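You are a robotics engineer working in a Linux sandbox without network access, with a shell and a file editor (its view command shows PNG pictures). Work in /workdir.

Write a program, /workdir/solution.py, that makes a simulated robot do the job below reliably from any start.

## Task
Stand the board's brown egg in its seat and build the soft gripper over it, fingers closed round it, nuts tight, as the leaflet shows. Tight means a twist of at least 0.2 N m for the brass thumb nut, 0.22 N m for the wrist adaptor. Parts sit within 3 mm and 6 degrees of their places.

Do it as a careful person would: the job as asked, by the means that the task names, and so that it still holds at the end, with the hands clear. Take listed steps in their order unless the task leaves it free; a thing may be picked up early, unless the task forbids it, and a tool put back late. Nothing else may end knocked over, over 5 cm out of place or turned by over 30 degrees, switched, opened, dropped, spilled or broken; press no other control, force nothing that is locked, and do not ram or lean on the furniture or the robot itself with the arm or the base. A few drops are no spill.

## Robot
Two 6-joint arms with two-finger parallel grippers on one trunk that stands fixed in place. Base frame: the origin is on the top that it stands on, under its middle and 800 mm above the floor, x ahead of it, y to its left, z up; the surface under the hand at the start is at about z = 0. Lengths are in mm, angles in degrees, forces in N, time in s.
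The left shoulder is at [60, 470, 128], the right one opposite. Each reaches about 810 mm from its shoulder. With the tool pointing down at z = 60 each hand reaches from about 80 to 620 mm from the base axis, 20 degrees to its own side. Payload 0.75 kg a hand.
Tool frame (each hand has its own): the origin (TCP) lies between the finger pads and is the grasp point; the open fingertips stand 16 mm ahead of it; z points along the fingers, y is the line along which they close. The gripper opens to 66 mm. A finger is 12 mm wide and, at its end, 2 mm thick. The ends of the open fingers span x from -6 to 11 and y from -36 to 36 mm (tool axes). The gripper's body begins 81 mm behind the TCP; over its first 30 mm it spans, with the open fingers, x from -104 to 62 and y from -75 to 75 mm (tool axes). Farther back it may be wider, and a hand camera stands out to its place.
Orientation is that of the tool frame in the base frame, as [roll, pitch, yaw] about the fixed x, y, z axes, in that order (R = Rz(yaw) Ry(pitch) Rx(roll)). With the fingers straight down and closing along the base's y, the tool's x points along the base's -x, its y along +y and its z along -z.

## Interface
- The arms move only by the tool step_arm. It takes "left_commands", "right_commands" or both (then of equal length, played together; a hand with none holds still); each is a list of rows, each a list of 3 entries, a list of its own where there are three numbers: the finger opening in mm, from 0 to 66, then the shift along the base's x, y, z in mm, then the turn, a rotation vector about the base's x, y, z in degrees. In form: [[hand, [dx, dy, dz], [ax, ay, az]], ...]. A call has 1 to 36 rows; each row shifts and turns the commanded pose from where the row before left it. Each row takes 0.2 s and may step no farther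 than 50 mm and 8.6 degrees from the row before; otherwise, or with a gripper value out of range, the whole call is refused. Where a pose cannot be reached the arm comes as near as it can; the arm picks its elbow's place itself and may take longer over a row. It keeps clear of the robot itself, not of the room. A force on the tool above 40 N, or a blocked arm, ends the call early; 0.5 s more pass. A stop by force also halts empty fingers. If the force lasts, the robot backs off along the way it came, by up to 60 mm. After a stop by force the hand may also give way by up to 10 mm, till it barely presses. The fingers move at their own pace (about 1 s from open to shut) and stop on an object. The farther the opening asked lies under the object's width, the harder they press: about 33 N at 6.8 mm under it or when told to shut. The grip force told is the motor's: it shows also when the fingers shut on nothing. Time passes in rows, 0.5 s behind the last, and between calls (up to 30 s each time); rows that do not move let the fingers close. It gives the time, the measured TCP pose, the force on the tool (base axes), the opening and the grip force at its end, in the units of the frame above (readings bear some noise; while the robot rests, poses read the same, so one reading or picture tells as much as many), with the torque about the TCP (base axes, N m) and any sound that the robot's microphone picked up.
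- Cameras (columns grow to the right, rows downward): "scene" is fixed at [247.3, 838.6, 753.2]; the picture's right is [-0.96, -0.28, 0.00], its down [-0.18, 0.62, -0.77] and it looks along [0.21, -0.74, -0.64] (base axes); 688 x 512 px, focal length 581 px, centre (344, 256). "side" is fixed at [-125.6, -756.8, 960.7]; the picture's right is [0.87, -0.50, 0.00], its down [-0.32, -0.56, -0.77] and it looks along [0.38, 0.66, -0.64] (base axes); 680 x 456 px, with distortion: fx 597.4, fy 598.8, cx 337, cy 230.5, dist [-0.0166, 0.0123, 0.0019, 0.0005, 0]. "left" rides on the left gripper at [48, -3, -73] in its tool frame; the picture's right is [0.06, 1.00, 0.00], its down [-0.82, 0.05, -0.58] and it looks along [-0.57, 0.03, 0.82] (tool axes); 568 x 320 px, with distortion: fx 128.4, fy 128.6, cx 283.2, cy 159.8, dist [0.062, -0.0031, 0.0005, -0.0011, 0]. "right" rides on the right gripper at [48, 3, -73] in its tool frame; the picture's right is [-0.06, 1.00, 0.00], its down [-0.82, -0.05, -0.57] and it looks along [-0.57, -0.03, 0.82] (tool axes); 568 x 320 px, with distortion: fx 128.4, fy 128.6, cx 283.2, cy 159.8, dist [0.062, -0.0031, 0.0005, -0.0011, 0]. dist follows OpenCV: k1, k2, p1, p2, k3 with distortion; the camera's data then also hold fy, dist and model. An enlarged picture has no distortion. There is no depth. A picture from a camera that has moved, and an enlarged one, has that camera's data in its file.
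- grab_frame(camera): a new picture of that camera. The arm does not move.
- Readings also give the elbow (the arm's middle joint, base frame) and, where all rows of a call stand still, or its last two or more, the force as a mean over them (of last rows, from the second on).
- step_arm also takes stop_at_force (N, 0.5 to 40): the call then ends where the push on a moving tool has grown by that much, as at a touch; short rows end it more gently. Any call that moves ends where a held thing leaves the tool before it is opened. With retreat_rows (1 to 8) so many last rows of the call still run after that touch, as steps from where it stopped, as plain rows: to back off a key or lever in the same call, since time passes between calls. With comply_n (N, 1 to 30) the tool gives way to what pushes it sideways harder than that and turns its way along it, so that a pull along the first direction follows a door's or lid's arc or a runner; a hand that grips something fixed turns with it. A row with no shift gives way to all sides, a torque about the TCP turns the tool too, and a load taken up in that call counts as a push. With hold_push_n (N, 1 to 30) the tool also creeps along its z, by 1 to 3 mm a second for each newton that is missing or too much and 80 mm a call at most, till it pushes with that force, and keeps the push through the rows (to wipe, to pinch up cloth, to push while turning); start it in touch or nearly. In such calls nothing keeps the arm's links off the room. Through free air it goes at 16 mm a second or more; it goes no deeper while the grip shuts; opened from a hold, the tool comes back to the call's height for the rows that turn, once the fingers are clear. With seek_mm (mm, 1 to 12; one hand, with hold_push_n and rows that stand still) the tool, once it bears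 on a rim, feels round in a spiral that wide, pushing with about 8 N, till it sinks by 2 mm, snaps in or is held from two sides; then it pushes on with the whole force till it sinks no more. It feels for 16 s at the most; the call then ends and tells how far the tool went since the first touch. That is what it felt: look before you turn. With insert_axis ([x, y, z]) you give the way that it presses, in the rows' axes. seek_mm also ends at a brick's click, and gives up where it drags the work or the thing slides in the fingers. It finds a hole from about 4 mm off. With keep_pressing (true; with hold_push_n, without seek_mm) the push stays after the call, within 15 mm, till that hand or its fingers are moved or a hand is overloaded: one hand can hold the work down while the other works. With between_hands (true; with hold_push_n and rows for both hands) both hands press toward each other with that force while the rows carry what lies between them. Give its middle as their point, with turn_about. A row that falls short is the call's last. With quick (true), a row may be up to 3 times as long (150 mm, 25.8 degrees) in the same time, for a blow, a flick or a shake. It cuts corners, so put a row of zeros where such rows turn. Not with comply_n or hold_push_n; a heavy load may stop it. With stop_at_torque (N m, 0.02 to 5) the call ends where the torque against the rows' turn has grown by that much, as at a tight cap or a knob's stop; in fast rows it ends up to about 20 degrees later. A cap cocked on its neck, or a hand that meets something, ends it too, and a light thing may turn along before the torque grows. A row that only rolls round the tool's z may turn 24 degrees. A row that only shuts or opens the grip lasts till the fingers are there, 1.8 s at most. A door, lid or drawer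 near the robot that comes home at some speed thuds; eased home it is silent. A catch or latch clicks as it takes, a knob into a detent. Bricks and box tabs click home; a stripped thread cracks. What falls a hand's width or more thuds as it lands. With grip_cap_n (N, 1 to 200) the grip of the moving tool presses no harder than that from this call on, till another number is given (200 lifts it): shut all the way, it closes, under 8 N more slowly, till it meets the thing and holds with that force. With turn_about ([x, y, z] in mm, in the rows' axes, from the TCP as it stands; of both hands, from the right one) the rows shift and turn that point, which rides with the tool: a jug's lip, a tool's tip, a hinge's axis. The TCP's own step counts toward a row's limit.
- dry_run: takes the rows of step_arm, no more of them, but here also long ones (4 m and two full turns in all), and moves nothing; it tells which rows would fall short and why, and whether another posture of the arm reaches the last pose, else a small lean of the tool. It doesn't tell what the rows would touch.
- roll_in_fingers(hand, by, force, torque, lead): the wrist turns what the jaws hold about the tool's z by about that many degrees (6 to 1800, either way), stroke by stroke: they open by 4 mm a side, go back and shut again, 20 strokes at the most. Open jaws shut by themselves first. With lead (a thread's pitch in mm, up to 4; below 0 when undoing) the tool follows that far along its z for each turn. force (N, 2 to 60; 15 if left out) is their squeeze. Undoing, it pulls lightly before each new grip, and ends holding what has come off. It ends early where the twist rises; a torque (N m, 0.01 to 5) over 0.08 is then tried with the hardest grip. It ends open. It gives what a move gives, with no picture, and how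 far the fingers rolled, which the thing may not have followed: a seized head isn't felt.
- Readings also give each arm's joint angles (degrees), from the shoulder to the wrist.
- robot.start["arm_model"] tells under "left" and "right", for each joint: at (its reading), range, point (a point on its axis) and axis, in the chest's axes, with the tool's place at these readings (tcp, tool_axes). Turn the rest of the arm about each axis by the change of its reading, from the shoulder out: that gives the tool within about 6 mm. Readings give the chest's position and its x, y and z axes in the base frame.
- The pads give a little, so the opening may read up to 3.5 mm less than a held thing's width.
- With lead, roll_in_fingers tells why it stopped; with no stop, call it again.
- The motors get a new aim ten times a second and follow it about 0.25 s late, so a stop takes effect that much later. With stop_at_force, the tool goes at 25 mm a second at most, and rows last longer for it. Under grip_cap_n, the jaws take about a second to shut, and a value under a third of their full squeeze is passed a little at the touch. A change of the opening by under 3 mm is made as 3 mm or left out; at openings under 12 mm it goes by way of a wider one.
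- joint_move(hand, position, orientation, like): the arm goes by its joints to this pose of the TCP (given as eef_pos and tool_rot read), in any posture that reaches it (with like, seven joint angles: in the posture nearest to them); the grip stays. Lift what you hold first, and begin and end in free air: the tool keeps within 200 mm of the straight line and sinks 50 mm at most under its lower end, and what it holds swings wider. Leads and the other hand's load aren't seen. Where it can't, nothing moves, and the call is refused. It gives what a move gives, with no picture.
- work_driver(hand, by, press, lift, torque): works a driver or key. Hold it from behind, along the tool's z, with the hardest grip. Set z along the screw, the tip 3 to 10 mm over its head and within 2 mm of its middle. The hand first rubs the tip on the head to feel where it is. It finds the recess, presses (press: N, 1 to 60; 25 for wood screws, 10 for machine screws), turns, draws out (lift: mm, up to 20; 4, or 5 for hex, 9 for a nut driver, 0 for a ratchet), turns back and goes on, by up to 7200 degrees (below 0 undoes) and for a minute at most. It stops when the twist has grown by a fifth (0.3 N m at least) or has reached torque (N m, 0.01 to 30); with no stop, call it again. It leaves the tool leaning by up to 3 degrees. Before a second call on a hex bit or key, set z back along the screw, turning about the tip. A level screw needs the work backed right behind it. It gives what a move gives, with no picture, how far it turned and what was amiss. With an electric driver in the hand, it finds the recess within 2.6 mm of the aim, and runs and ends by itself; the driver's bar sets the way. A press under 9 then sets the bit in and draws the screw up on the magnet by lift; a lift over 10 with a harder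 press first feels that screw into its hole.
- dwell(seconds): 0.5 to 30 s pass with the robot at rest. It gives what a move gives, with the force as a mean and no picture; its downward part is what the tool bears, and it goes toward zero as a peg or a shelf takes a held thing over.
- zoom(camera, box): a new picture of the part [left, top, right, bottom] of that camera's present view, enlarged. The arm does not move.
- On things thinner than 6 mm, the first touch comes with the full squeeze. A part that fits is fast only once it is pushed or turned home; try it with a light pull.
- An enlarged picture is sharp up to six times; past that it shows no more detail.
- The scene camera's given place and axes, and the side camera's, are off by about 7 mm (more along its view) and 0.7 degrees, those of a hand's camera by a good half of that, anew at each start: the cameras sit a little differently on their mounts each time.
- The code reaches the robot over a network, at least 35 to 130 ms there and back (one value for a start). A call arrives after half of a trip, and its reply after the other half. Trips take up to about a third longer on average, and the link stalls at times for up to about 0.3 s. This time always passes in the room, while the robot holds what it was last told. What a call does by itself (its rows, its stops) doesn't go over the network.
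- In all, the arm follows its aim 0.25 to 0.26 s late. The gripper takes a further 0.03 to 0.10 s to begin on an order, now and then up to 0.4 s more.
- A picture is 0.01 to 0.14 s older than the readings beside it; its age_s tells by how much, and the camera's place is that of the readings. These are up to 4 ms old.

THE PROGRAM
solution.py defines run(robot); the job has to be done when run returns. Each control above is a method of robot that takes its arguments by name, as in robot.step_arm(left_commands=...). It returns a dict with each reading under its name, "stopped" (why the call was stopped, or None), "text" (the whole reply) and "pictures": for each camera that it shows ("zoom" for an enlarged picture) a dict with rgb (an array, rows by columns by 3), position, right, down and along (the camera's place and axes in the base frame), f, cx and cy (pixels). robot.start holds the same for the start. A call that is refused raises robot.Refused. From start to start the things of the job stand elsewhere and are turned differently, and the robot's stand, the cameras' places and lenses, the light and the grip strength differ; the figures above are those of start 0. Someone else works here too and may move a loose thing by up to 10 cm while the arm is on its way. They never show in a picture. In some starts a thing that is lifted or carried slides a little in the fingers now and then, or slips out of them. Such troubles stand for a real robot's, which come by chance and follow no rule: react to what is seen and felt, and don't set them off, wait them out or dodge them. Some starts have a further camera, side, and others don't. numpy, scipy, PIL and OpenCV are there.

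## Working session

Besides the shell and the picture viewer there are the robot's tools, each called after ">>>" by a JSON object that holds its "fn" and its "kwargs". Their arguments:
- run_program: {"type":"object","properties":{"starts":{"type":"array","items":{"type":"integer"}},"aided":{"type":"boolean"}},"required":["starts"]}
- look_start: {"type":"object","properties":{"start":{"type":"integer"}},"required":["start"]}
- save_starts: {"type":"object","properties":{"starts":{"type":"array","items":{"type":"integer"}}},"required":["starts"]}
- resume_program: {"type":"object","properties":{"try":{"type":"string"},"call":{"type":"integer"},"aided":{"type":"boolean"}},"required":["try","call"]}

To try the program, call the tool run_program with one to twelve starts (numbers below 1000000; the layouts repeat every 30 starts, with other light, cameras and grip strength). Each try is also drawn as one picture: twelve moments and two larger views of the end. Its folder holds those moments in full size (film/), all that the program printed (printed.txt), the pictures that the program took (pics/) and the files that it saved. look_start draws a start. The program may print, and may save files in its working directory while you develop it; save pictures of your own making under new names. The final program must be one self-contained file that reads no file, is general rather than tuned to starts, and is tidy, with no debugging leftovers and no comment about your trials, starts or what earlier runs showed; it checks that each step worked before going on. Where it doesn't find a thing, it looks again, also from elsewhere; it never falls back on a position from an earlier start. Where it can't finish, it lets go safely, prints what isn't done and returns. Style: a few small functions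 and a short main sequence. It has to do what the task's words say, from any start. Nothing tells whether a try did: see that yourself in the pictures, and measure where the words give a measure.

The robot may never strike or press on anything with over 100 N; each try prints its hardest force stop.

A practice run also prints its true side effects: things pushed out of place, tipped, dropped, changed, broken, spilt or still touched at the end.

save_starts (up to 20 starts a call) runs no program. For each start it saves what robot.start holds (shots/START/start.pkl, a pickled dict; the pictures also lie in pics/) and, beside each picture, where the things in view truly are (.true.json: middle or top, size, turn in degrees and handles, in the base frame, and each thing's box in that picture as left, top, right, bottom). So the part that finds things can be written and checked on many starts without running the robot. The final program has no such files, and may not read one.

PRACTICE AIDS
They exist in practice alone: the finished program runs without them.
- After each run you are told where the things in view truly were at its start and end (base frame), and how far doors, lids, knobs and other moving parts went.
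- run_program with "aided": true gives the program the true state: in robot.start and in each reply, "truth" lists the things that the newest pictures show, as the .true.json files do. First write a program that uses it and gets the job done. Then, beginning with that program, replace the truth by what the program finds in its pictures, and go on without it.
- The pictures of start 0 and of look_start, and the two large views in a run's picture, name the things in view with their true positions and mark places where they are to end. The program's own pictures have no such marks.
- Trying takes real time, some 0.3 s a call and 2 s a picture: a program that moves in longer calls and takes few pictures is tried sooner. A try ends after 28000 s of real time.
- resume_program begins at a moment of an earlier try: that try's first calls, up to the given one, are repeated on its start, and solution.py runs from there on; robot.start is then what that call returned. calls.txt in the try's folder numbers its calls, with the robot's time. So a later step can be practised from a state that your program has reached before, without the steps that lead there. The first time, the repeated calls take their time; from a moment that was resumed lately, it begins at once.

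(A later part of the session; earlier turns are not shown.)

```bash
cd /workdir; sed -n 301,600p src/i_handling.py
```

```text
    for _ in range(4):
        inside, (arm, grip, stop, _) = site.holds(part), easiest(cell, [part], site)
        back = pick(cell, part, arm, grip)
        if inside and stop is site:
            return arm, site.matching(part)
        draw_out(cell, arm, site, back)
        if stop is site:
            return arm, bring(cell, arm, site)
        put_down(cell, arm, stop)
        if not part.sure:
            confirm(cell, part)
    raise Setback(f'the {part.kind.name} does not come into a useful grip')


def unload(cell, arm, site):
    """Empties a hand after a setback. The part is put down, unless it is in its site or won't come away."""
    part = arm.load
    arm.set_jaws(0)
    if arm.width < 1.5:
        arm.load = None
        return strike_off(cell, part)
    part.rescues += 1
    if part.sure and site.holds(part) or part.rescues > 2:
        return release(cell, arm, site.base)
    part.sure, arm.girth = part.sure and arm.gripping(), min(arm.girth, arm.width + 2)
    draw_out(cell, arm, site)
    hanging = board_sites(cell, part, about(Z, np.arange(0, 360, 45)) @ about(Y, 180) @ frame(part.local[:3, :3], 0 * Z))
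    lifted = [[Site(other.base, along(Z, lift) @ other.way) for other in hanging] for lift in (0, 5, 12, 25)]
    for sites in [resting_sites(cell, part) * part.sure] + lifted:
        costs = [way_costs(cell, arm, part, other.world(), inv(part.local)[None], part.kind.gape).min() + cell.whim()
                 for other in sites]
        if np.isfinite(costs).any():
            return put_down(cell, arm, sites[np.argmin(costs)])
    raise Setback(f'there is no room for the {part.kind.name}')


# ---------------------------------------------------------------------------------------------- fitting

def align(cell, arm, site):
    """Looks and corrects till the held part stands exactly before the last stretch of its way."""
    for k in range(3):
        if not watch(cell, arm, site):
            cell.bearings(cell.snap(arm.camera))
        for camera in cell.fixed:
            watch(cell, arm, site, camera)
        if k and abs(arm.error(arm.load.local, site.world()[-2]) / site.tolerance()).max() < 1.3:
            return
        arm.settle(arm.load.local, site.world()[-2], site.tolerance())


def enter(arm, site, depth=5.5, gate=0):
    """Feeds the held part forward, keeping it on its line. Tells whether it got that deep.

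    If it strays from the line before it is through the gate, it goes back to start again.
    """
    start, axis, aim = site.world()[-2], site.axis(), 0
    for _ in range(12 + 3 * gate):
        error = arm.error(arm.load.local, start)
        sunk, astray = error[:3] @ (axis @ start[:3, :3]), abs(error[2]) > 1 and aim < gate + 1
        if gate and astray:
            aim = -.5
        elif sunk > depth:
            return True
        else:
            aim = min(max(aim, sunk) + 1.5, sunk + np.clip((4 - arm.bearing(axis)) / 2, -1, 3.5))
        arm.correct(arm.load.local, pose(at=aim * axis) @ start, site.tolerance())
    return False


def insert(cell, arm, site, forces=(3,)):
    """Pushes the held part home ever harder, or till it snaps in. It feels for the opening if it bears on a rim."""
    part, snaps = arm.load, arm.snaps
    for _ in range(3):
        if not site.holds(part):
            align(cell, arm, site)
            if not enter(arm, site):
                arm.feel(site.axis(), 3, 3)
        for force in forces:
            if arm.snaps == snaps:
                arm.press(site.axis(), min(force + 2 * min(cell.mishaps, 3), 30))
        arm.ease(site.axis())
        cell.belief.jolt(site.base)
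        watch(cell, arm, site)
        if site.holds(part):
            return
        arm.glide(part.local, part.world(), site.world()[-2], 5)
    raise Setback(f'the {part.kind.name} does not go home')


def nestle(cell, arm, site):
    """Stands the egg in its seat."""
    align(cell, arm, site)
    for share in (.4, .7, 1):
        arm.correct(arm.load.local, site.world()[0] @ along(Z, -10 * share), site.tolerance())
    arm.press(-Z, 2)


def slide(cell, arm, site):
    """Slides a finger into its slot. The stand gives way to a push, so only the pictures tell how it goes."""
    part = arm.load
    for height in (0, .8, -.8, 1.5, -1.5):
        if not site.holds(part):
            mouth = Site(site.base, site.way @ along(Z, height))
            align(cell, arm, mouth)
            enter(arm, mouth, 7, 4)
        left, stalls = site.shortfall(part), 0
        while stalls < 2:
            for stride in np.linspace(0, min(left + 1, 8), 3)[1:]:
                arm.correct(part.local, site.world()[-1] @ along(X, left - stride), site.tolerance())
            cell.belief.jolt(site.base, 3)
            for camera in cell.fixed + [None]:
                watch(cell, arm, site, camera)
            before, left = left, site.shortfall(part)
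            if left < 1:
                return
            stalls += before - left < stride / 3
        if left < 2.5:
            return
        arm.glide(part.local, part.world(), site.world()[-2], 5)
        cell.belief.jolt(site.base, 3)
    raise Setback('the finger does not go into its slot')


def best_stroke(cell, arm, part):
    """The best clockwise stroke of a hand round a threaded part: its worth, and the grips along it."""
    clearance, options = cell.clearance(arm, part.kind.gape, [part]), []
    for lean in (0, -10, 10, -17, 17, -24, 24, -32, 32, -40, 40):
        grip = pose((0, 180 - lean, 0), (part.kind.waist + 1) * Z) @ pose(at=(not lean) * 2 * X - PINCH)
        grips = about(Z, -np.arange(0, 720, STEP)) @ grip
        q = arm.joints(part.world() @ grips)
        good = (leeway(q) > 3) & (clearance(q) > 3) & (abs(q - np.roll(q, 1, 0)).max(1) < 25)
        run = 0
        for k in range(len(q)):
            run = min(run + 1, 41) * good[k]
            options.append(((run - 1) / (1 + (lean / 17) ** 2), grips[k + 1 - run:k + 1]))
    return max(options, key=lambda option: option[0])


def wind(arm, held, axis, degrees, **options):
    """Turns a frame held by the hand clockwise about the z of another, and leads it onto that axis."""
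    start = inv(axis) @ arm.world() @ held
    shares = np.linspace(0, 1, round(degrees / STEP) + 1)[1:]
    off = np.r_[start[:2, 3], .3 + degrees / 330, twist(swing(Z, start[:3, 2]))[3:]]
    path = axis @ untwist(-np.outer(shares, off)) @ pivot(start[:3, 3], about(Z, -degrees * shares)) @ start
    return arm.send(arm.joints(path @ inv(held)), **options)


def tighten(arm, axis):
    """Turns on in small steps till the twist is well over what is asked, friction and all. Gives its peak."""
    twists = [0]
    while len(twists) < 12 and max(twists) < TIGHT:
        turned_on = arm.joints(axis @ about(Z, -2) @ inv(axis) @ arm.world())
        arm.follow(np.array([arm.q, turned_on]), np.array([arm.lag, arm.lag]))
        twists.append(arm.torque[2])
        if len(twists) > 4 and max(twists[-2:]) < max(SNUG, max(twists) - .08):
            break
    return max(twists)


def regrip(cell, arm, part, grips):
    """Opens the fingers, turns them back well above what lies under the part, and shuts them on it again."""
    arm.set_jaws(part.kind.gape)
    way = grips[:effort(arm.q, arm.joints(part.world() @ grips)).argmin() + 1:2][::-1]
    lifts = np.minimum(3.5 * np.arange(len(way))[::-1], 7)
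    arm.send(arm.joints(part.world() @ along(Z, lifts) @ way), rest=1, quick=True)
    view, before = cell.snap(arm.camera, part.centre(), 50), part.world()
    if not (cell.review(view) or cell.regain()) or norm((part.world() - before)[:3, 3]) > 7:
        raise Setback('the stand has moved')
    part.local = part.local @ about(Z, twist(inv(part.world()) @ before)[5])
    cell.observe(part, view, .55)
    arm.lag, arm.moored = pinch(part, arm, grips[0], (1.3, 1.3, 2, 3, 3, 5)), True


def stroke(arm, part, home, steps, longest):
    """Turns a part on by so many steps, some at a time, and draws it toward home. Gives the twist at the end."""
    axis = part.world()
    held = inv(arm.world()) @ axis
    axis[:2, 3] += np.clip((home - axis)[:2, 3] / 3, -1, 1)
    for share in np.array_split(range(steps), steps // longest + 1):
        stopped = wind(arm, held, axis, STEP * len(share), stop_at_torque=.1)
        if not arm.gripping():
            raise Setback(f'the fingers have slipped off the {part.kind.name}')
        part.local = part.local @ along(Z, -1.1 * STEP * len(share) / 360)
        peak = tighten(arm, axis) if stopped or arm.torque[2] > SNUG else 0
        if peak > SNUG + .03:
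            break
    return peak


def screw(cell, part, site):
    """Runs a threaded part down to its place and tightens it. The stand may turn along at the end."""
    cell.belief.reset(part, spread(.3, .3, 1.5, 1, 1, 0))
    (_, grips), arm = max([(best_stroke(cell, arm, part), arm) for arm in cell.arms], key=lambda o: o[0][0])
    steps, home, peak, enough = len(grips) - 1, inv(cell.board.world()) @ part.world(), 0, TIGHT - .06
    k = standoffs(arm, part.world() @ grips, cell.clearance(arm, part.kind.gape), 50)[1].argmin()
    approach(cell, part, arm, grips[k], fast=True)
    for _ in range(600 // steps):
        regrip(cell, arm, part, grips)
        if peak > SNUG + .03:
            peak, enough = tighten(arm, part.world()), enough - .02
        else:
            peak = stroke(arm, part, cell.board.world() @ home, steps, 13 if site.shortfall(part) > 2 else 6)
        cell.belief.loosen(part, spread(.1, .1, .4, .2, .2, 0))
        cell.belief.jolt(part.parent, .6)
        if peak > SNUG + .03:
            cell.belief.loosen(cell.stand, loose(inv(cell.stand.world()) @ part.world(), (1, 1, 0), (0, 0, 5)))
        if peak > enough:
            return let_go(cell, arm, part)
    raise Setback(f'the {part.kind.name} does not get tight')


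def tamp(cell, part, site):
    """Presses a part down evenly, with a fingertip on either side of its middle."""
    (grips, _), = pinches([17 * Z], range(-30, 31, 10), 0, range(0, 360, 30))
    costs = [reach(cell, arm, part, part.world(), part.world() @ grips, part.kind.gape)[1] for arm in cell.arms]
    side, k = divmod(np.argmin(costs + 8 * grips[:, 2, 2] + cell.whim(len(grips))), len(grips))
    arm = cell.arms[side]
    approach(cell, part, arm, grips[k], fast=True)
    for force in (3, 14 + 4 * min(cell.mishaps, 3)):
        arm.press(site.axis(), force)
    arm.ease(site.axis())
    cell.belief.jolt(part, 2)
    let_go(cell, arm, part)


# -------------------------------------------------------------------------------------- minding the egg

EGG_SEATED, EGG_PIVOT, SHOULDER_HEIGHT, SHOULDER_RADIUS = 31.7 * Z, 20.5 * Z, 41, 18.5


def upright(egg):
    """The pose that the egg has when it is rolled upright in its seat."""
    T = egg.world()
    return pivot(move(T, EGG_PIVOT), swing(T[:3, 2], egg.parent.world()[:3, 2])) @ T


def leans(cell, egg, limit):
    """Whether the egg leans by more than a limit. It is looked at from as many sides as it takes to tell."""
    egg.local[:3, 3] += EGG_SEATED + EGG_PIVOT - move(egg.local, EGG_PIVOT)
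    cell.belief.reset(egg, loose(EGG_PIVOT, .3, (4, 4, 0)))
    views = []
    for camera in cell.fixed + [None] * 3:
        centre = move(egg.world(), 36 * Z)
        views.append(cell.snap(camera, centre, 100) if camera else cell.examine(centre, 50, views, [egg], (40, 52, 64)))
        cell.review(views[-1])
        cell.observe(egg, views[-1], .6)
        tilt, doubt = angle(egg.local[:3, 2], Z), np.linalg.eigvalsh(cell.belief.doubt(egg, egg.parent)[3:5, 3:5])[1] ** .5
        if doubt < 1 or tilt + 1.5 * doubt < limit:
            break
    return tilt > limit


def cradles(opening):
    """Tool poses, in the frame of an egg, with which the two fingertips just touch its shoulder from one side."""
    touch = pose(at=(-np.sqrt(SHOULDER_RADIUS ** 2 - opening ** 2 / 4), 0, SHOULDER_HEIGHT))
    corners = np.array([pose(at=(-9, 0, -15.25)), about(Z, 180) @ pose(at=(.8, 0, -15.25))])
    return combine(combine(THREEFOLD, touch @ about(Y, np.arange(85, 126, 5))), corners)


def nudge(cell, egg):
    """Nudges the egg upright from the side toward which it leans, and holds it there till it has settled."""
    options = []
    for arm, opening in product(cell.arms, (28, 32, 35)):
        tools = cell.stand.world() @ pose(at=EGG_SEATED) @ cradles(opening)
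        room = cell.clearance(arm, opening, [egg])
        costs = standoffs(arm, tools @ along(Z, -8), room, 50)[1] + 6 / room(arm.joints(tools)).clip(1e-3, 6)
        aside = angle(tools[:, :3, 2] * (1, 1, 0), egg.world()[:3, 2] * (-1, -1, 0))
        costs += (aside - np.degrees(np.arcsin(opening / 2 / SHOULDER_RADIUS)) + 5).clip(0) / 1.5 + opening / 3
        costs += 99 * (leeway(arm.joints(tools)) < 1) + cell.whim(len(costs))
        options.append((costs.min(), arm, opening, tools[costs.argmin()]))
    cost, arm, opening, tool = min(options, key=lambda option: option[0])
    if cost > 70:
        raise Setback('no hand gets at the egg')
    grip = inv(upright(egg)) @ tool
    back = approach(cell, egg, arm, inv(egg.world()) @ tool @ along(Z, -8), True, opening)
    cell.observe(egg, cell.look(arm, egg.centre(), 45), .6)
    goal, ready = upright(egg), upright(egg) @ grip @ along(Z, -8)
    arm.glide(inv(grip), ready @ inv(grip), goal, 2.5)
    arm.settle(pose(at=PINCH), goal @ grip @ pose(at=PINCH), np.array([.5, .4, .4, 2, 2, 2]), 6)
    arm.read(cell.robot.dwell(seconds=6))
    egg.local = inv(egg.parent.world()) @ goal
    arm.glide(pose(), goal @ grip, ready, 3)
    arm.glide(pose(), ready, backed(ready, back), 12)
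```

```bash
cd /workdir; cat src/j_job.py; cat dev/config.py; cat dev/r_job.py
```

```text
# ----------------------------------------------------------------------------------------------- the job

TRIES = 8


def look_round(cell, centre, reach):
    """Surveys the ground round a point, and adds the parts found there."""
    search(cell, cell.survey(spots_near(cell, centre, reach, 30) + 8 * Z), spots_near(cell, centre, reach, 4))


def begin(cell):
    cell.find_station()
    for slot in RACK_SLOTS:
        Part(cell, KINDS['finger'], cell.board.world() @ pose(at=(*slot, 122))).sure = True
    for arm in cell.arms:
        cell.go(arm, PARKED)
    look_round(cell, cell.board.world()[:3, 3], 400)
    cell.belief.adopt(cell.mat, None)
    cell.begun = True


def loose_parts(cell, kind):
    """The parts of a kind that are still to be fitted. If none is known, they are looked for."""
    for centre, reach in [(place, 130) for other, place in cell.refuted if other is kind][-1:] + [
            (cell.board.world()[:3, 3], 520), (None, None)]:
        parts = [part for part in cell.parts if part.kind is kind and not part.placed]
        if kind.shape is EGG:
            parts = [egg for egg in parts if norm(egg.local[:2, 3] - SPARE_EGG) > 35]
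        if parts:
            return parts
        if reach:
            look_round(cell, centre, reach)
    raise Setback(f'no {kind.name} is to be seen')


def choose(cell, kind, site):
    """The part to fit next: one that has got to the site already, or else the easiest."""
    parts = loose_parts(cell, kind)
    parts = [part for part in parts if norm(site.gap(part)) < 30] or parts
    part = easiest(cell, parts, site)[-1] if len(parts) > 1 else parts[0]
    if not part.sure:
        confirm(cell, part)
    return part


def assume_in(cell, part, site):
    """Takes a part to be on the line of its site, as far in as it was felt to go."""
    T = pose(at=-max(site.shortfall(part), 0) * site.axis()) @ site.world()[-1]
    part.parent, part.local, part.sure = site.base, inv(site.base.world()) @ T, False
    cell.belief.reset(part, part.kind.doubt(1.5, 2.5))


def inspect(cell, part, site):
    """Makes sure, from several sides if need be, that a part sits in its place."""
    arm, views, seen = max(cell.arms, key=lambda arm: effort(arm.q, PARKED)), [], []
    for camera in cell.fixed * (part.shape is EGG):
        cell.observe(part, cell.snap(camera, part.centre(), 60), .62)
    for _ in range(4):
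        centre, radius = part.centre(), part.kind.size + 25
        views.append(cell.examine(centre, radius, views, [part]) if views else cell.look(arm, centre, radius))
        cell.review(views[-1], site.base)
        if cell.observe(part, views[-1], .57, NUDGED):
            seen.append(views[-1])
            allowed = (1.2, 3) if len(views) < 2 else (2, 4.5) if cell.mishaps < 2 else (2.7, 5.5)
            if len(seen) > (part.shape is EGG) and np.less(site.misfit(part), allowed).all() and endwise(part, seen) > 5:
                return
    raise Setback(f'the {part.kind.name} does not sit right')


def recover(cell):
    """Leaves both hands empty and clear after a setback, and finds board and stand again."""
    cell.regain()
    for arm in cell.arms:
        if arm.load is not None:
            unload(cell, arm, cell.site)
        elif cell.clearance(arm)(arm.q) < 10:
            arm.set_jaws(max(arm.width + 8, arm.opening))
            arm.glide(pose(), arm.world(), backed(arm.world(), 20), 10)


def fit(cell, name, base, way, skill, finish=None, **options):
    """Fits one part and checks it. Some parts are set on by the skill, and finished after letting go."""
    site = cell.site = Site(base, way)
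    for cell.mishaps in range(TRIES):
        try:
            if cell.mishaps:
                recover(cell)
            part = choose(cell, KINDS[name], site)
            if not (finish and site.holds(part)):
                arm, turned_site = fetch(cell, part, site)
                skill(cell, arm, turned_site, **options)
                release(cell, arm, base)
            assume_in(cell, part, site)
            if finish:
                finish(cell, part, site)
            inspect(cell, part, site)
            part.placed = True
            return part
        except (Setback, ValueError, cell.robot.Refused) as trouble:
            print(f'Once more: {trouble}.')
    raise Setback(f'the {name} is not fitted')


def build(cell):
    stand = cell.stand
    fit(cell, 'seat', stand, along(Z, [25, 12]), insert)
    fit(cell, 'egg', stand, along(Z, [38, 31.7]), nestle)
    palm = fit(cell, 'palm', stand, along(Z, [177, 152]), insert)
    for post in POSTS:
        fit(cell, 'nut', stand, pose(at=(*post, 0)) @ along(Z, [177, 160]), insert, screw, forces=[2])
    slot = pose(at=np.array([(82, 0, 8.7), (69, 0, 8.7), (40, 0, 8.7)]))
    fingers = [fit(cell, 'finger', palm, about(Z, bearing) @ slot, slide) for bearing in (180, 60, -60)]
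    for finger in fingers:
        fit(cell, 'ring', finger, along(Z, [38, 16]), insert)
    fit(cell, 'manifold', palm, about(Z, 60) @ along(Z, [61, 32.5]), insert, tamp, forces=[4, 8])
    adaptor = fit(cell, 'adaptor', palm, along(Z, [61, 44.5]), insert, screw, forces=[2])
    fit(cell, 'coupling', adaptor, along(Z, [48, 33]), insert, forces=[7, 18, 24, 30])


def withdraw(cell):
    """Leaves the hands empty and parked, as far as that can be done."""
    for cell.mishaps in range(5):
        try:
            if cell.mishaps or any(arm.load for arm in cell.arms):
                recover(cell)
            for arm in cell.arms:
                cell.go(arm, PARKED)
            return
        except (Setback, ValueError, cell.robot.Refused) as trouble:
            print(f'Not parked yet: {trouble}.')


def run(robot):
    cell = Cell(robot)
    try:
        begin(cell)
        build(cell)
    except Setback as trouble:
        print(f'Not finished: {trouble}, and the leaflet\'s later steps are not done.')
    withdraw(cell)
LIMIT = 800
def peek(tag):
    c = _G['CELL']
    for camera in c.fixed:
        c.snap(camera, move(c.stand.world(), 60 * Z), 60); th = c.robot.last.get('truth') or []
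        th = th.get('things', []) if isinstance(th, dict) else th
        if any(t.get('name') == 'test egg' for t in th): break
    log('   peek', tag, c.robot.n, 't %.0f' % c.robot.time, 'true', _G.get('_TILT'))
def measure(c, egg, tag, limit=0):
    t = c.robot.time; leans(c, egg, limit); z = egg.local[:3, 2]
    log('MEASURE', tag, 'est %.1f dir %.0f' % (angle(z, Z), np.degrees(np.arctan2(z[1], z[0]))), 'true', _G.get('_TILT'), 'doubt', np.sqrt(np.diag(c.belief.doubt(egg, c.stand)).clip(0)), 'pivot', move(egg.local, EGG_PIVOT), 'took %.0f' % (c.robot.time - t))
    return angle(z, Z)
_nestle = nestle
def nestle(c, arm, site):
    _nestle(c, arm, site)
    if START % 2: arm.press(-Z, 10); arm.ease(-Z)
_upright = upright
def build(c):
    global upright
    rng = np.random.default_rng(START)
    fit(c, 'seat', c.stand, along(Z, [25, 12]), insert)
    egg = fit(c, 'egg', c.stand, along(Z, [38, 31.7]), nestle)
    def tip():
        global upright
        d = move(about(Z, rng.uniform(0, 360)), X); keep = egg.local.copy()
        T = _upright(egg); tilted = pivot(move(T, EGG_PIVOT), swing(Z, Z + .14 * d)) @ T
        egg.local = inv(c.stand.world()) @ pivot(move(T, EGG_PIVOT), swing(Z, Z - .05 * d)) @ T
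        calls = []
        def upright(e):
            calls.append(1); return _upright(e) if len(calls) == 1 else pose(at=3 * d) @ _upright(e)
        log('TIP toward %.0f' % np.degrees(np.arctan2(d[1], d[0])))
        try: nudge(c, egg)
        finally: upright = _upright
        egg.local = inv(c.stand.world()) @ tilted
    measure(c, egg, 'placed'); tip(); measure(c, egg, 'tipped')
    arm = c.arms[0]; arm.set_jaws(0, 10)
    tops = c.stand.world() @ pose(at=(*POSTS[1], 184)) @ pinches([0 * Z], [0, 15, -15], 0, range(0, 360, 30))[0][0]
    top = tops[leeway(arm.joints(tops)).argmax()]
    c.go(arm, arm.joints(backed(top, 30))); c.bearings(c.snap(arm.camera)); arm.glide(pose(), arm.world(), top, 8); peek('above')
    arm.press(-Z, 2); log('   z', (inv(c.stand.world()) @ arm.world() @ pose(at=PINCH))[:3, 3]); peek('touch')
    for k in range(3): c.robot.dwell(seconds=15); peek('resting on post')
    arm.glide(pose(), arm.world(), backed(top, 40), 8)
    for k in range(7):
        try:
            if measure(c, egg, 'round %d' % k) < 2.5: tip(); measure(c, egg, 'tipped')
            t = c.robot.time; nudge(c, egg); log('NUDGED took %.0f' % (c.robot.time - t))
        except Setback as e: log('SETBACK', e); recover(c)
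    measure(c, egg, 'end')
_approach = approach
def approach(cell, part, arm, grip, fast=False, opening=None):
    if opening:
        z = (part.world() @ grip)[:3, 2]; log('   cage', arm.name, opening, 'from %.0f lean %.0f' % (np.degrees(np.arctan2(-z[1], -z[0])), angle(z, -Z)), 'x', (part.world() @ grip)[2, 0].round())
    return _approach(cell, part, arm, grip, fast, opening)
_settle = Arm.settle
def _s(s, held, goal, tol, tries=10):
    r = _settle(s, held, goal, tol, tries)
    if tries == 6 and s.load is None: log('   settled', s.robot.n, s.error(held, goal), 'w %.1f' % s.width, 'true', _G.get('_TILT'))
    return r
Arm.settle = _s
VERBOSE = 1; TRIES = 4; SKIP = (); LIMIT = 9999
START = int(''.join(ch for ch in os.getcwd().split('/')[-1].replace('mock', 'start').split('start')[-1].split('_')[0] if ch.isdigit()) or 0)
exec(open('/workdir/dev/config.py').read())
class TimeUp(BaseException): pass
_print = print
def print(*a):
    import traceback
    log('PRINT', _G['_ROBOT'].n, *a)
    if sys.exc_info()[0] not in (None, Setback): log('CRASH', traceback.format_exc())
    elif sys.exc_info()[0]: log('    at', ' > '.join(f.name for f in traceback.extract_tb(sys.exc_info()[2]) if f.name not in ('g', 'spy') and f.name[0] != '_')); log_truth(CELL, 'setback')
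_fit2 = fit
def fit(cell, name, base, *a, **k):
    if base is None: return
    try: return _fit2(cell, name, base, *a, **k)
    except Setback as e:
        log('FAILED', e); raise
_play = Arm.play
def _limited(s, *a, **k):
    if s.robot.time > _G.setdefault('T0', s.robot.time) + LIMIT: raise TimeUp
    r = _play(s, *a, **k)
    if r and 'seek_mm' not in k and 'stop_at_torque' not in k: log('   STOP', s.robot.n, r[:200])
    return r
Arm.play = _limited
def run(robot):
    try:
        c, _ = start(robot); build(c)
    except TimeUp: log('TIME UP')
    except Setback as e: log('ENDED', e)
    except Exception:
        import traceback; log('CRASH', traceback.format_exc())
    checkpoint(CELL); _G['LIMIT'] = 99999
    withdraw(CELL)
    for camera in CELL.fixed: CELL.snap(camera); log_truth(CELL, 'end')
```

```bash
cd /workdir; cat dev/hooks.py; cat dev/eggrep.py; ls runs/049_start8 | head -30; ls runs/049_start8/pics | head -8; ls runs/049_start8/pics | wc -l; cat dev/sum.sh
```

```text
# ---- development aids
import pickle, os, time as _time
def overlay(view, items, scale=1, colour=(0,255,0)):
    im = cv2.resize(view.rgb, None, fx=scale, fy=scale, interpolation=cv2.INTER_CUBIC)
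    for k,(shape, T, owner) in enumerate(items):
        uv = np.round((view.marks(shape, T, owner).pixels + .5) * scale - .5).astype(int)
        im[uv[:,1].clip(0,im.shape[0]-1), uv[:,0].clip(0,im.shape[1]-1)] = colour[k] if isinstance(colour,list) else colour
    return im
class Fake:
    def __init__(s, start): s.start = start
import sys, io
_G = globals()
class _P(pickle.Pickler):
    def persistent_id(s, o):
        if isinstance(o, Shape):
            for k, v in _G.items():
                if v is o and k.isupper(): return k
        if type(o).__name__ == 'Kind':
            return 'KIND:' + o.name
        if o is _G.get('_ROBOT', _P): return 'ROBOT'
class _U(pickle.Unpickler):
    def persistent_load(s, k):
        if k.startswith('KIND:'): return KINDS[k[5:]]
        return _G.get('_ROBOT') if k == 'ROBOT' else _G[k]
    def find_class(s, m, n):
        if m == 'SOL': return _G[n]
        return super().find_class(m, n)
def _vget(s):
    d = dict(s.__dict__); d['image'] = None; d['maps'] = {}; d['rgb'] = cv2.imencode('.png', s.rgb)[1]; return d
def _vset(s, d):
    s.__dict__.update(d); s.rgb = cv2.imdecode(s.rgb, 1); s.image = cv2.GaussianBlur(np.sqrt(s.rgb.astype(np.float32) + 4) * 16, (0, 0), .8)
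View.__getstate__, View.__setstate__ = _vget, _vset
import types
_M = sys.modules['SOL'] = types.ModuleType('SOL')
for _k, _v in list(_G.items()):
    if isinstance(_v, type) and _v.__module__ in (View.__module__, 'SOL') and not _k.startswith('_'):
        setattr(_M, _k, _v)
for _v in list(vars(_M).values()):
    if isinstance(_v, type): _v.__module__ = 'SOL'
def save(obj, name):
    with open(name, 'wb') as f: _P(f).dump(obj)
def load(name):
    with open(name, 'rb') as f: return _U(f).load()
np.set_printoptions(suppress=True, linewidth=190, precision=1)
_LOG = []
def log(*a):
    if not _LOG: _LOG.append(open('log.txt', 'a'))
    _LOG[0].write(' '.join(map(str, a)) + '\n'); _LOG[0].flush()
WALL = {}; _KEYS = set(); _T0 = _time.time()
class Spy:
    """Counts calls and keeps the last reply."""
    def __init__(s, robot, n=0): s.r, s.n, s.start, s.Refused, s.last, s.time = robot, n, robot.start, robot.Refused, None, 0
    def __getattr__(s, k):
        def call(**kw):
            t = _time.time(); r = getattr(s.r, k)(**kw); w = WALL.setdefault(k, [0, 0, 0]); w[0] += 1; w[1] += _time.time() - t; w[2] += r.get('time', s.time) - (s.time or r.get('time', 0)); s.n += 1; s.last = r; s.time = r.get('time', s.time)
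            if r.get('truth'):
                s.__dict__['truth'] = r['truth']; th = r['truth']; th = th.get('things', []) if isinstance(th, dict) else th
                for t in th:
                    if t.get('name') == 'test egg' and t['centre'][2] > 70 and t.get('tilt', 0) != _G.get('_TILT'):
                        _G['_TILT'] = t.get('tilt', 0); log('   EGG', s.n, 't %.0f' % s.time, k, 'tilt', _G['_TILT'], t['centre'], t['yaw'])
            for key in r:
                if 'sound' in key or 'heard' in key: log('   SOUND', s.n, key, r[key])
            if 'truth' not in k and k == 'step_arm' and not any('sound' in key or 'heard' in key for key in r):
                for line in r.get('text', '').split('\n'):
                    if any(w in line for w in ('crack', 'thud', 'click', 'heard', 'sound')): log('   SOUND', s.n, line[:150])
            return r
        return call
_send = Arm.send
def _spied_send(s, path, *a, **k):
    q0 = s.q.copy(); r = _send(s, path, *a, **k); goal = np.reshape(path, (-1, 6))[-1]
    if r or abs(goal - s.q).max() > 4.5 or _G.get('VERBOSE', 0) > 2:
        log('   send', s.robot.n, s.name, len(np.reshape(path, (-1, 6))), 'rows from', q0, 'to', goal, 'miss', s.q - goal, 'F', s.force, r, s.robot.last['text'][:400].replace('\n', ' | ') if abs(goal - s.q).max() > 5 else '')
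    return r
Arm.send = _spied_send
def shot(view, things, tag=''):
    im = overlay(view, [(t.shape, t.world(), t) for t in things], colour=[(255,0,255)] * (len(things) - 1) + [(0,255,0)])
    n = _G['_ROBOT'].n
    os.makedirs('o', exist_ok=True); cv2.imwrite('o/%04d_%s.jpg' % (n, tag), im[..., ::-1])
_observe = Cell.observe
_FITS = []
def _spied_observe(s, thing, view, least=.5, pushes=(0,)):
    d = np.sqrt(np.diag(s.belief.doubt(thing, view.camera)).clip(0)); del _FITS[:]
    r = _observe(s, thing, view, least, pushes)
    if _G.get('_ROBOT') is not None:
        name = thing.kind.name if hasattr(thing, 'kind') else 'stand' if thing is s.stand else 'board' if thing is s.board else 'station' if thing is s.station else 'jaws'
        minor = name in ('station', 'jaws'); loosepart = hasattr(thing, 'kind') and not thing.placed
        if (_FITS or loosepart) and (_G.get('VERBOSE', 0) > minor or not r and not minor):
            log('   see', s.robot.n, view.camera.name, name, r, ' / '.join('score %.2f seen %d sur %.0f' % (f.score, f.seen, surprise(f, D)) for f, D in _FITS), 'step', _FITS and _FITS[-1][0].step, 'doubt', d)
        if _FITS and not minor and (name not in ('stand', 'board') and loosepart or r is False or len(_FITS) > 1 and r) or _G.get('VERBOSE', 0) > 1 and name == 'station':
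            shot(view, [t for t in s.things() if t is not thing and name != 'station' and _G.get('VERBOSE')] + [thing], name + ('' if r else '_NO' if r is False else '_hid'))
    return r
Cell.observe = _spied_observe
_track = track
def track(shape, start, doubt, *a, **k):
    _FITS.append((_track(shape, start, doubt, *a, **k), doubt)); return _FITS[-1][0]
_endwise = endwise
def endwise(part, views):
    r = _endwise(part, views)
    if np.isfinite(r) and _G.get('_ROBOT') is not None: log('    endwise', part.kind.name, len(views), '%.1f' % r)
    return r
_identify = identify
def identify(shape, poses, centre, views, *a):
    r = _identify(shape, poses, centre, views, *a)
    if _G.get('_CONFIRMING'):
        log('    identify', [k.name for k in KINDS.values() if k.shape is shape], len(poses), 'evidence %.1f score %.2f like %.2f' % (r[0], r[1].score, r[2]), 'at', move(inv(CELL.board.world()) @ r[1].pose, shape.middle), 'tilt %.0f' % angle(r[1].pose[:3, 2], Z))
        _CONFIRMING[:] = [views, _CONFIRMING[1] + [(r, shape)]]
    return r
_confirm = confirm
def confirm(cell, part):
    _G['_CONFIRMING'] = [[], []]
    try: return _confirm(cell, part)
    finally:
        views, found = _G.pop('_CONFIRMING')
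        if found:
            (_, f, _), shape = max(found, key=lambda x: x[0][0]); os.makedirs('o', exist_ok=True)
            for i, v in enumerate(views):
                cv2.imwrite('o/%04d_confirm%d_%s.jpg' % (cell.robot.n, i, part.kind.name), overlay(v, [(shape, part.world() if part.sure else f.pose, part)])[..., ::-1])
            save((cell, (part, views)), 'cf_%d.pkl' % cell.robot.n)
def _wrap(name, show=None):
    f = _G[name]
    def g(*a, **k):
        r = _G['_ROBOT']; n, t = r.n, _time.process_time()
        part = [x.kind.name for x in a if isinstance(x, Part)]
        try: out = f(*a, **k)
        except Setback as e:
            log(name, *part, 'calls %d-%d' % (n, r.n), 'SETBACK', e)
            if isinstance(a[0], Cell) and not os.path.exists('ck_%d.pkl' % r.n): save((a[0], None), 'ck_%d.pkl' % r.n)
            raise
        log(name, *part, 'calls %d-%d t %.0f cpu %.1f' % (n, r.n, r.time, _time.process_time() - t), show(out, *a) if show else '')
        return out
    _G[name] = g
def _where(c, p): return '%s tilt %.0f' % (move(inv(c.board.world()), p.centre()), angle(p.world()[:3, 2], Z))
def spy_on():
    _wrap('confirm', lambda o, c, p: _where(c, p))
    _wrap('easiest', lambda o, c, p, w: '%s %s %s theta %.0f tilt %.0f rest %s' % (o[3].kind.name, _where(c, o[3]), o[0].name, angle(o[1][:3, 2], -Z), angle((o[3].world() @ o[1])[:3, 2], -Z), None if o[2] is w else twist(o[2].way[-1])))
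    for n in ('put_down', 'insert', 'slide', 'nestle', 'screw', 'tamp', 'withdraw', 'inspect', 'unload', 'recover', 'draw_out'): _wrap(n)
    _wrap('pick', lambda o, c, p, a, g: 'back %d width %.1f off %s' % (o, a.width, twist(p.local @ g)))
    _wrap('bring'); _wrap('release')
    _wrap('look_round', lambda o, c, *a: '; '.join(p.kind.name + ' ' + _where(c, p) for p in c.parts[3:] if not p.placed))
def checkpoint(c, extra=None):
    save((c, extra), 'ck_%d.pkl' % c.robot.n); log('CHECKPOINT', c.robot.n, 't %.0f wall %.0f cpu %.0f' % (c.robot.time, _time.time() - _T0, _time.process_time()), {k: [round(x) for x in v] for k, v in WALL.items()})
def start(robot):
    """A fresh cell, or the one named in dev/resume.txt."""
    path = open('/workdir/dev/resume.txt').read().split()
    robot = _G['_ROBOT'] = Spy(robot); spy_on()
    if 'pictures' in robot.start and robot.start.get('time', 1) == 0:
        c = _G['CELL'] = Cell(robot); begin(c); checkpoint(c); return c, None
    robot.n = int(path[1]); c, extra = load('/workdir/runs/%s/ck_%s.pkl' % tuple(path))
    c.begun = True; _G['CELL'] = c
    for p in c.parts:
        if not isinstance(p.shape, Squashed): p.shape = p.kind.shape
    return c, extra
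def state(arm, goal=None, tag=''):
    e = twist(inv(goal) @ arm.world() @ arm.load.local) if goal is not None else twist(arm.world())
    log('   ', tag, arm.robot.n, 'err', e, 'F', arm.force, 'T', arm.torque.round(2).tolist(), 'w %.1f' % arm.width, arm.robot.last.get('stopped'))
def first(c, name): return [p for p in c.parts if p.kind.name == name and not p.placed]

_snap = Cell.snap
def _spied_snap(s, camera, centre=None, radius=None):
    v = _snap(s, camera, centre, radius)
    if _G.get('RECORD') is not None:
        RECORD.append(dict(n=s.robot.n, camera=camera.name, view=v, q=[a.q.copy() for a in s.arms], width=[a.width for a in s.arms], whole=centre is None))
    return v
Cell.snap = _spied_snap

_press = Arm.push
def _spied_press(s, axis, force, *a, **k):
    before, t = s.world(), s.robot.time
    r = _press(s, axis, force, *a, **k); seek = k; L = s.robot.last
    log('    press', s.robot.n, force, seek, 'went', (s.world() - before)[:3, 3], 'err', twist(inv(_G['GOAL']) @ s.load.world()) if s.load and 'GOAL' in _G else '', 'F', s.force, 'mean', L.get(s.name + '_mean force'), 'w %.1f t %.1f' % (s.width, s.robot.time - t), (r or '')[17:110])
    return r
Arm.push = _spied_press
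_align = align
def align(cell, arm, site, *a, **k):
    n = cell.robot.n; _align(cell, arm, site, *a, **k); _G['GOAL'] = site.world()[-1]
    log('    align %d-%d' % (n, cell.robot.n), arm.error(arm.load.local, site.world()[-2]), 'doubt', np.sqrt(np.diag(cell.belief.doubt(arm.load, site.base)).clip(0)))
_watch, _fit = watch, fit
def watch(cell, arm, site, camera=None):
    r = _watch(cell, arm, site, camera)
    if arm.load.kind.name == 'finger': log('    watch', cell.robot.n, camera and camera.name, r, arm.error(arm.load.local, site.world()[-1]), 'F', arm.force, 'stand', twist(cell.stand.local))
    return r
_holds, _inspect = Site.holds, inspect
def _spied_holds(s, part):
    r = _holds(s, part)
    if norm(s.gap(part)) < 25 and _G.get('_ROBOT') is not None: log('    holds', _G['_ROBOT'].n, r, 'short %.1f' % s.shortfall(part), 'misfit %.1f mm %.1f deg' % s.misfit(part))
    return r
Site.holds = _spied_holds
def inspect(cell, part, site):
    try: return _inspect(cell, part, site)
    finally: log('    misfit %.1f mm %.1f deg' % site.misfit(part), twist(inv(site.matching(part).world()[-1]) @ part.world()), 'doubt', np.sqrt(np.diag(cell.belief.doubt(part, part.parent)).clip(0)), 'stand', twist(cell.stand.local)[[0, 1, 5]], 'board', twist(cell.board.local)[[0, 1, 5]])
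def fit(cell, name, base, way, *a, **k):
    count = _G.setdefault('COUNT', {}); count[name] = count.get(name, 0) + 1
    done = [p for p in cell.parts if p.placed and p.kind.name == name]
    if name in _G.get('SKIP', ()): return
    if len(done) >= count[name]:
        return min(done, key=lambda p: norm((inv(base.world()) @ p.world())[:2, 3] - way[-1][:2, 3]))
    log('FIT', name, count[name]); r = _fit(cell, name, base, way, *a, **k); checkpoint(cell); return r
def report(c, part, base, goal):
    e = twist(inv(base.world() @ goal) @ part.world())
    log('  REPORT', part.kind.name, e[:3], 'tilt %.1f' % angle((base.world() @ goal)[:3, 2], part.world()[:3, 2]), 'turn', e[3:], 'doubt', np.sqrt(np.diag(c.belief.doubt(part, base)).clip(0)))
def view_from(c, folder, k):
    import json, glob
    f = glob.glob('/workdir/runs/%s/pics/%03d_*.png' % (folder, k))[0]
    p = json.load(open(f[:-3] + 'json')); p['rgb'] = cv2.imread(f)[..., ::-1].copy(); v = View(p)
    best = None
    for arm in c.arms:
        q = joint_angles(arm.shoulder, arm.side, v.told @ inv(arm.camera.mounts[0]))
        if arm.name in p.get('camera', p.get('of', 'left')): arm.q = q; return c.stamp(v, arm.camera)

_enter = enter
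def enter(arm, site, *a, **k):
    start, axis = site.world()[-2], site.axis()
    c0 = arm.correct; trail = []
    def spy(*a, **k):
        r = c0(*a, **k); e = twist(inv(start) @ arm.load.world()); trail.append('%.1f,%.1f,%.1f|%.0f' % (*e[:3], arm.bearing(axis))); return r
    arm.correct = spy
    try: r = _enter(arm, site, *a, **k)
    finally: del arm.correct
    log('    enter', r, '  '.join(trail)); return r

_wind, _tighten, _best = wind, tighten, best_stroke
_TRAIL = []
def _tq(arm, S):
    e = (inv(S) @ arm.world() @ pose(at=PINCH))[:3, 3]
    return '[%.1f,%.1f,%.1f F%.0f,%.0f,%.0f T%.2f/%.2f w%.1f]' % (*e, *arm.force, -arm.torque @ arm.reading[:3, 2], arm.torque[2], arm.width)
def wind(arm, held, axis, *a, **k):
    c = _G['CELL']; S = c.board.world() @ _G['HOME'] if 'HOME' in _G else axis
    t0 = _tq(arm, axis); r = _wind(arm, held, axis, *a, **k); e = inv(axis) @ arm.world() @ held
    log('    wind', arm.robot.n, 't %.0f' % arm.robot.time, t0, '->', _tq(arm, axis), 'tilt %.1f' % angle(e[:3, 2], Z), 'stand', twist(c.stand.local)[[0, 1, 5]], 'h %.1f' % (inv(c.stand.world()) @ axis)[2, 3], (r or '')[17:70]); return r
def tighten(arm, axis, *a, **k):
    s0 = arm.follow; trail = []
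    def spy(*a, **k):
        r = s0(*a, **k); trail.append(_tq(arm, axis)); return r
    arm.follow = spy
    try: r = _tighten(arm, axis, *a, **k)
    finally: del arm.follow
    log('    tighten', arm.robot.n, '%.2f' % r, ' '.join(trail)); return r
def best_stroke(cell, arm, part):
    r = _best(cell, arm, part); log('    stroke', arm.name, 'worth %.1f lean %.0f angle %.0f' % (r[0], angle(r[1][0, :3, 2], -Z) if len(r[1]) else 0, STEP * (len(r[1]) - 1))); return r
def last_view(c, folder, arm):
    """The enlarged picture that was taken nearest to where the arm stands."""
    import json, glob
    at = (arm.reading @ arm.camera.mounts[0])[:3, 3]
    f = min(glob.glob('/workdir/runs/%s/pics/*zoom.json' % folder), key=lambda f: norm(json.load(open(f))['position'] - at))
    p = json.load(open(f)); p['rgb'] = cv2.imread(f[:-4] + 'png')[..., ::-1].copy()
    return c.stamp(View(p), arm.camera)

_JOB = {'egg seat': 'seat', 'test egg': 'egg', 'gripper palm': 'palm', 'seal ring': 'ring', 'air manifold': 'manifold', 'brass thumb nut': 'nut', 'wrist adaptor': 'adaptor', 'inlet coupling': 'coupling', 'bellows finger': 'finger', 'trial stand': 'stand'}
def log_truth(cell, tag='', only=None):
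    things = cell.robot.__dict__.get('truth')
    if not things: return
    if isinstance(things, dict): things = things.get('things', [])
    things = [t for t in things if t.get('name') in _JOB]; o = cell.stand.world()[:3, 3] * (1, 1, 0)
    for t in things:
        if t['name'] == 'trial stand': o = (np.array(t['centre']) - move(about(Z, t['yaw']), 16 * X)) * (1, 1, 0)
    log('    TRUTH', tag, '; '.join('%s %s y%d t%d' % (_JOB[t['name']], (np.array(t['centre']) - o * (t['name'] != 'trial stand')).round().astype(int).tolist(), t['yaw'], t.get('tilt', 0)) for t in things if norm((np.array(t['centre']) - o)[:2]) < 110 or _JOB[t['name']] == only))
_inspect2, _confirm2, _pinch = inspect, confirm, pinch
def inspect(cell, part, site):
    try: return _inspect2(cell, part, site)
    finally: log_truth(cell, 'inspect')
_lead, _bearing = Arm.lead, Arm.bearing
def _spied_lead(s, held, goals, *a, **k):
    seen = []
    s.bearing = lambda axis: seen.append(_bearing(s, axis)) or seen[-1]
    try: return _lead(s, held, goals, *a, **k)
    finally:
        del s.bearing
        if max(seen, default=0) > 5: log('    lead', s.robot.n, s.name, 'bearing', np.array(seen), 'F', s.force, 'q', s.q)
Arm.lead = _spied_lead
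def pinch(part, arm, grip, *a):
    n = arm.robot.n
    try: return _pinch(part, arm, grip, *a)
    finally:
        if not a: log('    pinch %d-%d' % (n, arm.robot.n), arm.error(inv(grip), part.world()), 'w %.1f' % arm.width, 'q', arm.q)
import sys, re, glob, json, copy
from sol import *
np.set_printoptions(suppress=True, linewidth=190, precision=1)
_log=lambda *a: None
exec(open('hooks.py').read()); log=_log
def picture(folder, n):
    f = glob.glob('/workdir/runs/%s/pics/%03d_*.png' % (folder, n))[0]
    p = json.load(open(f[:-3] + 'json')); p['rgb'] = cv2.imread(f)[..., ::-1].copy(); return View(p), 'zoom' not in f
def blocks(folder):
    cur = []
    for l in open('/workdir/runs/%s/log.txt' % folder):
        m = re.match(r'\s+see (\d+) (\w+) ', l)
        if l.startswith(('NUDGED', '   settled', 'CHECKPOINT', '   peek')): cur = []
        elif m and (int(m[1]), m[2]) not in cur: cur.append((int(m[1]), m[2]))
        elif l.startswith('MEASURE'):
            m = re.search(r'est (\S+) dir (\S+) true (\d+)', l)
            if cur: yield cur, float(m[1]), float(m[2]), int(m[3])
            cur = []
def replay(folder, variant, show=False):
    global CELL
    f = sorted(glob.glob('/workdir/runs/%s/ck_*.pkl' % folder), key=lambda f: int(f.split('_')[-1][:-4]))[2]
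    c, _ = load(f); CELL = c; out = []
    seat, egg = [[p for p in c.parts if p.placed and p.kind.name == k][0] for k in ('seat', 'egg')]
    for views, est, d, true in blocks(folder):
        c.belief.jolt(c.stand, 1); variant(c, seat, egg, None); tr = []
        for n, name in views:
            v, whole = picture(folder, n); cam = [k for k in c.fixed + [a.camera for a in c.arms] if k.name == name][0]
            for a in c.arms: a.q = PARKED
            if cam.parent is not None:
                arm = cam.parent; arm.q = joint_angles(arm.shoulder, arm.side, v.told @ inv(np.median(cam.mounts, 0)))
                if whole:
                    play = slice(arm.span.stop - 6, arm.span.stop); arm.errors[12:] = 0; c.belief.cov[play] = 0; c.belief.cov[:, play] = 0; c.belief.cov[play, play] += spread(PLAY)
            c.stamp(v, cam)
            if whole:
                for t in (c.board, c.stand): c.observe(t, v, .62, PUSHED)
            else:
                r = variant(c, seat, egg, v); z = (inv(c.stand.world()) @ egg.world())[:3, 2]; tr.append('%s%s%.1f' % (name[0], r, angle(z, Z)))
                if show: cv2.imwrite('/tmp/ov_%s_%d.png' % (folder[4:], n), overlay(v, [(seat.shape, seat.world(), seat), (egg.shape, egg.world(), egg)], colour=[(255,0,255),(0,255,0)])[..., ::-1])
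        out.append((true, angle(z, Z), est))
        if '-v' in sys.argv: print(folder, 'true', true, 'old', est, 'dir %.0f' % np.degrees(np.arctan2(z[1], z[0])), ' '.join(tr), 'seat', (inv(c.stand.world()) @ seat.world())[:3, 3], 'piv', move(inv(seat.world()) @ egg.world(), EGG_PIVOT), np.sqrt(np.diag(c.belief.doubt(egg, seat)))[3:5])
    return np.array(out)
def make(pivot_h=20.5, slack=.05):
    def with_seat(c, seat, egg, v):
        P = pivot_h * Z
        if v is None:
            seat.local = pose(at=seat.local[:3, 3] * (1, 1, 0) + 12 * Z); c.belief.reset(seat, spread(.5, .5, .1, .1, .1, 0))
            egg.parent, egg.local = seat, pose(at=19.7 * Z); c.belief.reset(egg, loose(P, (slack, slack, .3), (5, 5, 0))); return
        c.review(v); return '%s%s' % tuple({True: '+', False: '-', None: '?'}[c.observe(t, v, .6)] for t in (seat, egg))
    return with_seat
if __name__ == '__main__':
    h = float(sys.argv[1])
    for s in sys.argv[2].split(','):
        r = replay('049_start' + s, make(h), '-s' in sys.argv); print(s, h, 'new err %.2f +- %.2f' % ((r[:, 1] - r[:, 0]).mean(), (r[:, 1] - r[:, 0]).std()), 'old %.2f +- %.2f' % ((r[:, 2] - r[:, 0]).mean(), (r[:, 2] - r[:, 0]).std()))
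calls.txt
cf_129.pkl
cf_46.pkl
ck_123.pkl
ck_204.pkl
ck_39.pkl
ck_569.pkl
film
film.png
log.txt
o
pics
printed.txt
solution.py
000_left.json
000_left.png
000_right.json
000_right.png
000_scene.json
000_scene.png
000_side.json
000_side.png
438
for d in /workdir/runs/$1*; do echo "== $(basename $d)"; grep -E "^(FIT|PRINT|FAILED|ENDED|TIME|CRASH|   STOP)" $d/log.txt | sed 's/Once more: //; s/^FIT //; s/^PRINT/!/' | cut -c1-110 | tr '\n' ';'; echo; grep CHECKPOINT $d/log.txt | tail -1; done
```

```bash
cd /workdir; grep -h "MEASURE\|cage\|settled\|TIP\|NUDGED" runs/049_start8/log.txt runs/049_start3/log.txt | cut -c1-190
```

```text
MEASURE placed est 0.7 dir 100 true 2 doubt [0.6 0.5 0.1 0.9 1.2 0. ] pivot [ 0.  -0.5 52.3] took 12
TIP toward 118
   cage left 35 from 180 lean 55 x 1.0
   settled 232 [-0.5 -0.1  0.3  0.3  0.2  0.1] w 34.7 true 4
MEASURE tipped est 5.6 dir 103 true 6 doubt [0.5 0.4 0.1 0.9 1.  0. ] pivot [ 0.3 -0.1 52.3] took 16
MEASURE round 0 est 5.2 dir 117 true 6 doubt [0.5 0.4 0.1 0.9 1.  0. ] pivot [ 0.2 -0.3 52.2] took 9
   cage left 35 from 60 lean 85 x -1.0
   settled 313 [ 0.9  0.4  0.3 -0.3 -0.2 -0.8] w 35.2 true 6
NUDGED took 36
MEASURE round 1 est 3.7 dir 102 true 6 doubt [0.6 0.5 0.1 0.9 1.1 0. ] pivot [ 0.3 -0.4 52.3] took 13
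   cage left 28 from 60 lean 85 x -1.0
   settled 350 [ 0.3 -0.1 -0.2  0.5 -0.5 -0.3] w 29.8 true 6
NUDGED took 30
MEASURE round 2 est 4.6 dir 123 true 6 doubt [0.5 0.4 0.1 0.9 1.  0. ] pivot [ 0.1 -0.5 52.2] took 13
   cage left 35 from 60 lean 85 x -1.0
   settled 389 [ 0.3  0.4 -0.3  0.8  0.  -0.1] w 34.7 true 5
NUDGED took 30
MEASURE round 3 est 4.9 dir 132 true 7 doubt [0.5 0.4 0.1 0.9 1.  0. ] pivot [-0.  -0.6 52.2] took 13
   cage left 32 from 180 lean 55 x -1.0
   settled 428 [ 0.3 -0.   0.1  0.5 -0.3 -0.2] w 31.6 true 7
NUDGED took 32
MEASURE round 4 est 4.7 dir 126 true 7 doubt [0.5 0.4 0.1 0.9 1.  0. ] pivot [ 0.1 -0.6 52.1] took 7
   cage left 32 from 180 lean 55 x -1.0
   settled 468 [-0.3  0.1  0.3  0.  -0.4 -0.6] w 31.6 true 7
NUDGED took 26
MEASURE round 5 est 5.1 dir 126 true 7 doubt [0.5 0.4 0.1 0.9 1.  0. ] pivot [ 0.2 -0.7 52.1] took 8
   cage left 32 from 180 lean 55 x -1.0
   settled 506 [-0.5  0.   0.1 -0.9 -0.5 -0.7] w 31.6 true 7
NUDGED took 25
MEASURE round 6 est 6.3 dir 118 true 8 doubt [0.5 0.4 0.1 0.9 1.  0. ] pivot [ 0.3 -0.4 52.2] took 8
   cage left 35 from 60 lean 85 x -1.0
   settled 549 [-0.2  0.2 -0.3  0.8 -0.2  0.4] w 34.7 true 6
NUDGED took 34
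MEASURE end est 4.0 dir 113 true 6 doubt [0.5 0.4 0.1 0.9 1.1 0. ] pivot [ 0.1 -0.6 52.2] took 13
MEASURE placed est 1.1 dir -173 true 2 doubt [0.5 0.5 0.1 1.1 0.9 0. ] pivot [ 0.3 -0.3 52.3] took 9
TIP toward 31
   cage right 28 from 180 lean 55 x -1.0
   settled 262 [ 0.5  0.2 -0.5 -0.9 -0.2  1.1] w 28.3 true 4
MEASURE tipped est 2.5 dir 134 true 3 doubt [0.5 0.6 0.1 1.2 0.9 0. ] pivot [ 0.3 -0.2 52.4] took 14
MEASURE round 0 est 4.5 dir 152 true 5 doubt [0.5 0.4 0.1 0.9 1.  0. ] pivot [ 0.4 -0.2 52.2] took 12
   cage right 28 from -180 lean 55 x -1.0
   settled 339 [ 0.3  0.2  0.  -0.5 -0.3  0.5] w 28.1 true 5
NUDGED took 32
MEASURE round 1 est 2.3 dir 136 true 4 doubt [0.4 0.6 0.1 1.3 0.9 0. ] pivot [ 0.3 -0.2 52.4] took 13
TIP toward 85
   cage right 35 from -180 lean 55 x -1.0
   settled 383 [ 0.3 -1.2  0.2 -0.1  0.2  0.2] w 35.0 true 10
MEASURE tipped est 10.9 dir 110 true 12 doubt [0.4 0.6 0.1 1.3 0.9 0. ] pivot [ 0.3 -0.  52.4] took 13
   cage left 32 from 60 lean 85 x -1.0
   settled 427 [-1.   0.6  0.3 -0.2 -0.3  0.8] w 32.2 true 8
NUDGED took 39
MEASURE round 2 est 9.1 dir 118 true 10 doubt [0.5 0.5 0.1 1.  1.  0. ] pivot [ 0.2 -0.  52.1] took 9
   cage left 35 from 60 lean 85 x -1.0
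   settled 470 [-0.3 -0.2  0.1  0.2  0.3 -0.2] w 35.0 true 8
NUDGED took 28
MEASURE round 3 est 8.0 dir 125 true 9 doubt [0.5 0.6 0.1 1.2 1.  0. ] pivot [ 0.2 -0.  52.3] took 9
   cage right 32 from -180 lean 55 x -1.0
   settled 510 [-0.4 -0.3  0.2 -0.3 -0.  -0.7] w 32.2 true 7
NUDGED took 34
MEASURE round 4 est 6.1 dir 124 true 8 doubt [0.4 0.6 0.1 1.2 0.9 0. ] pivot [ 0.1 -0.1 52.4] took 13
   cage right 32 from -180 lean 55 x -1.0
   settled 554 [-0.1 -0.   0.4  0.7 -0.  -0.1] w 32.2 true 6
NUDGED took 35
MEASURE round 5 est 4.6 dir 142 true 6 doubt [0.4 0.6 0.1 1.3 0.9 0. ] pivot [-0.2 -0.2 52.4] took 13
   cage right 28 from -180 lean 55 x -1.0
   settled 597 [ 0.1  0.4  0.4  0.8  0.1 -0.1] w 28.1 true 5
NUDGED took 34
MEASURE round 6 est 2.9 dir 127 true 4 doubt [0.5 0.6 0.1 1.1 0.9 0. ] pivot [ 0.  -0.2 52.4] took 13
   cage right 32 from -180 lean 55 x -1.0
   settled 641 [ 0.   0.6  0.3  0.7  0.3 -0.7] w 32.0 true 4
NUDGED took 36
MEASURE end est 2.0 dir 151 true 3 doubt [0.4 0.6 0.1 1.2 0.9 0. ] pivot [-0.3 -0.2 52.4] took 13
```

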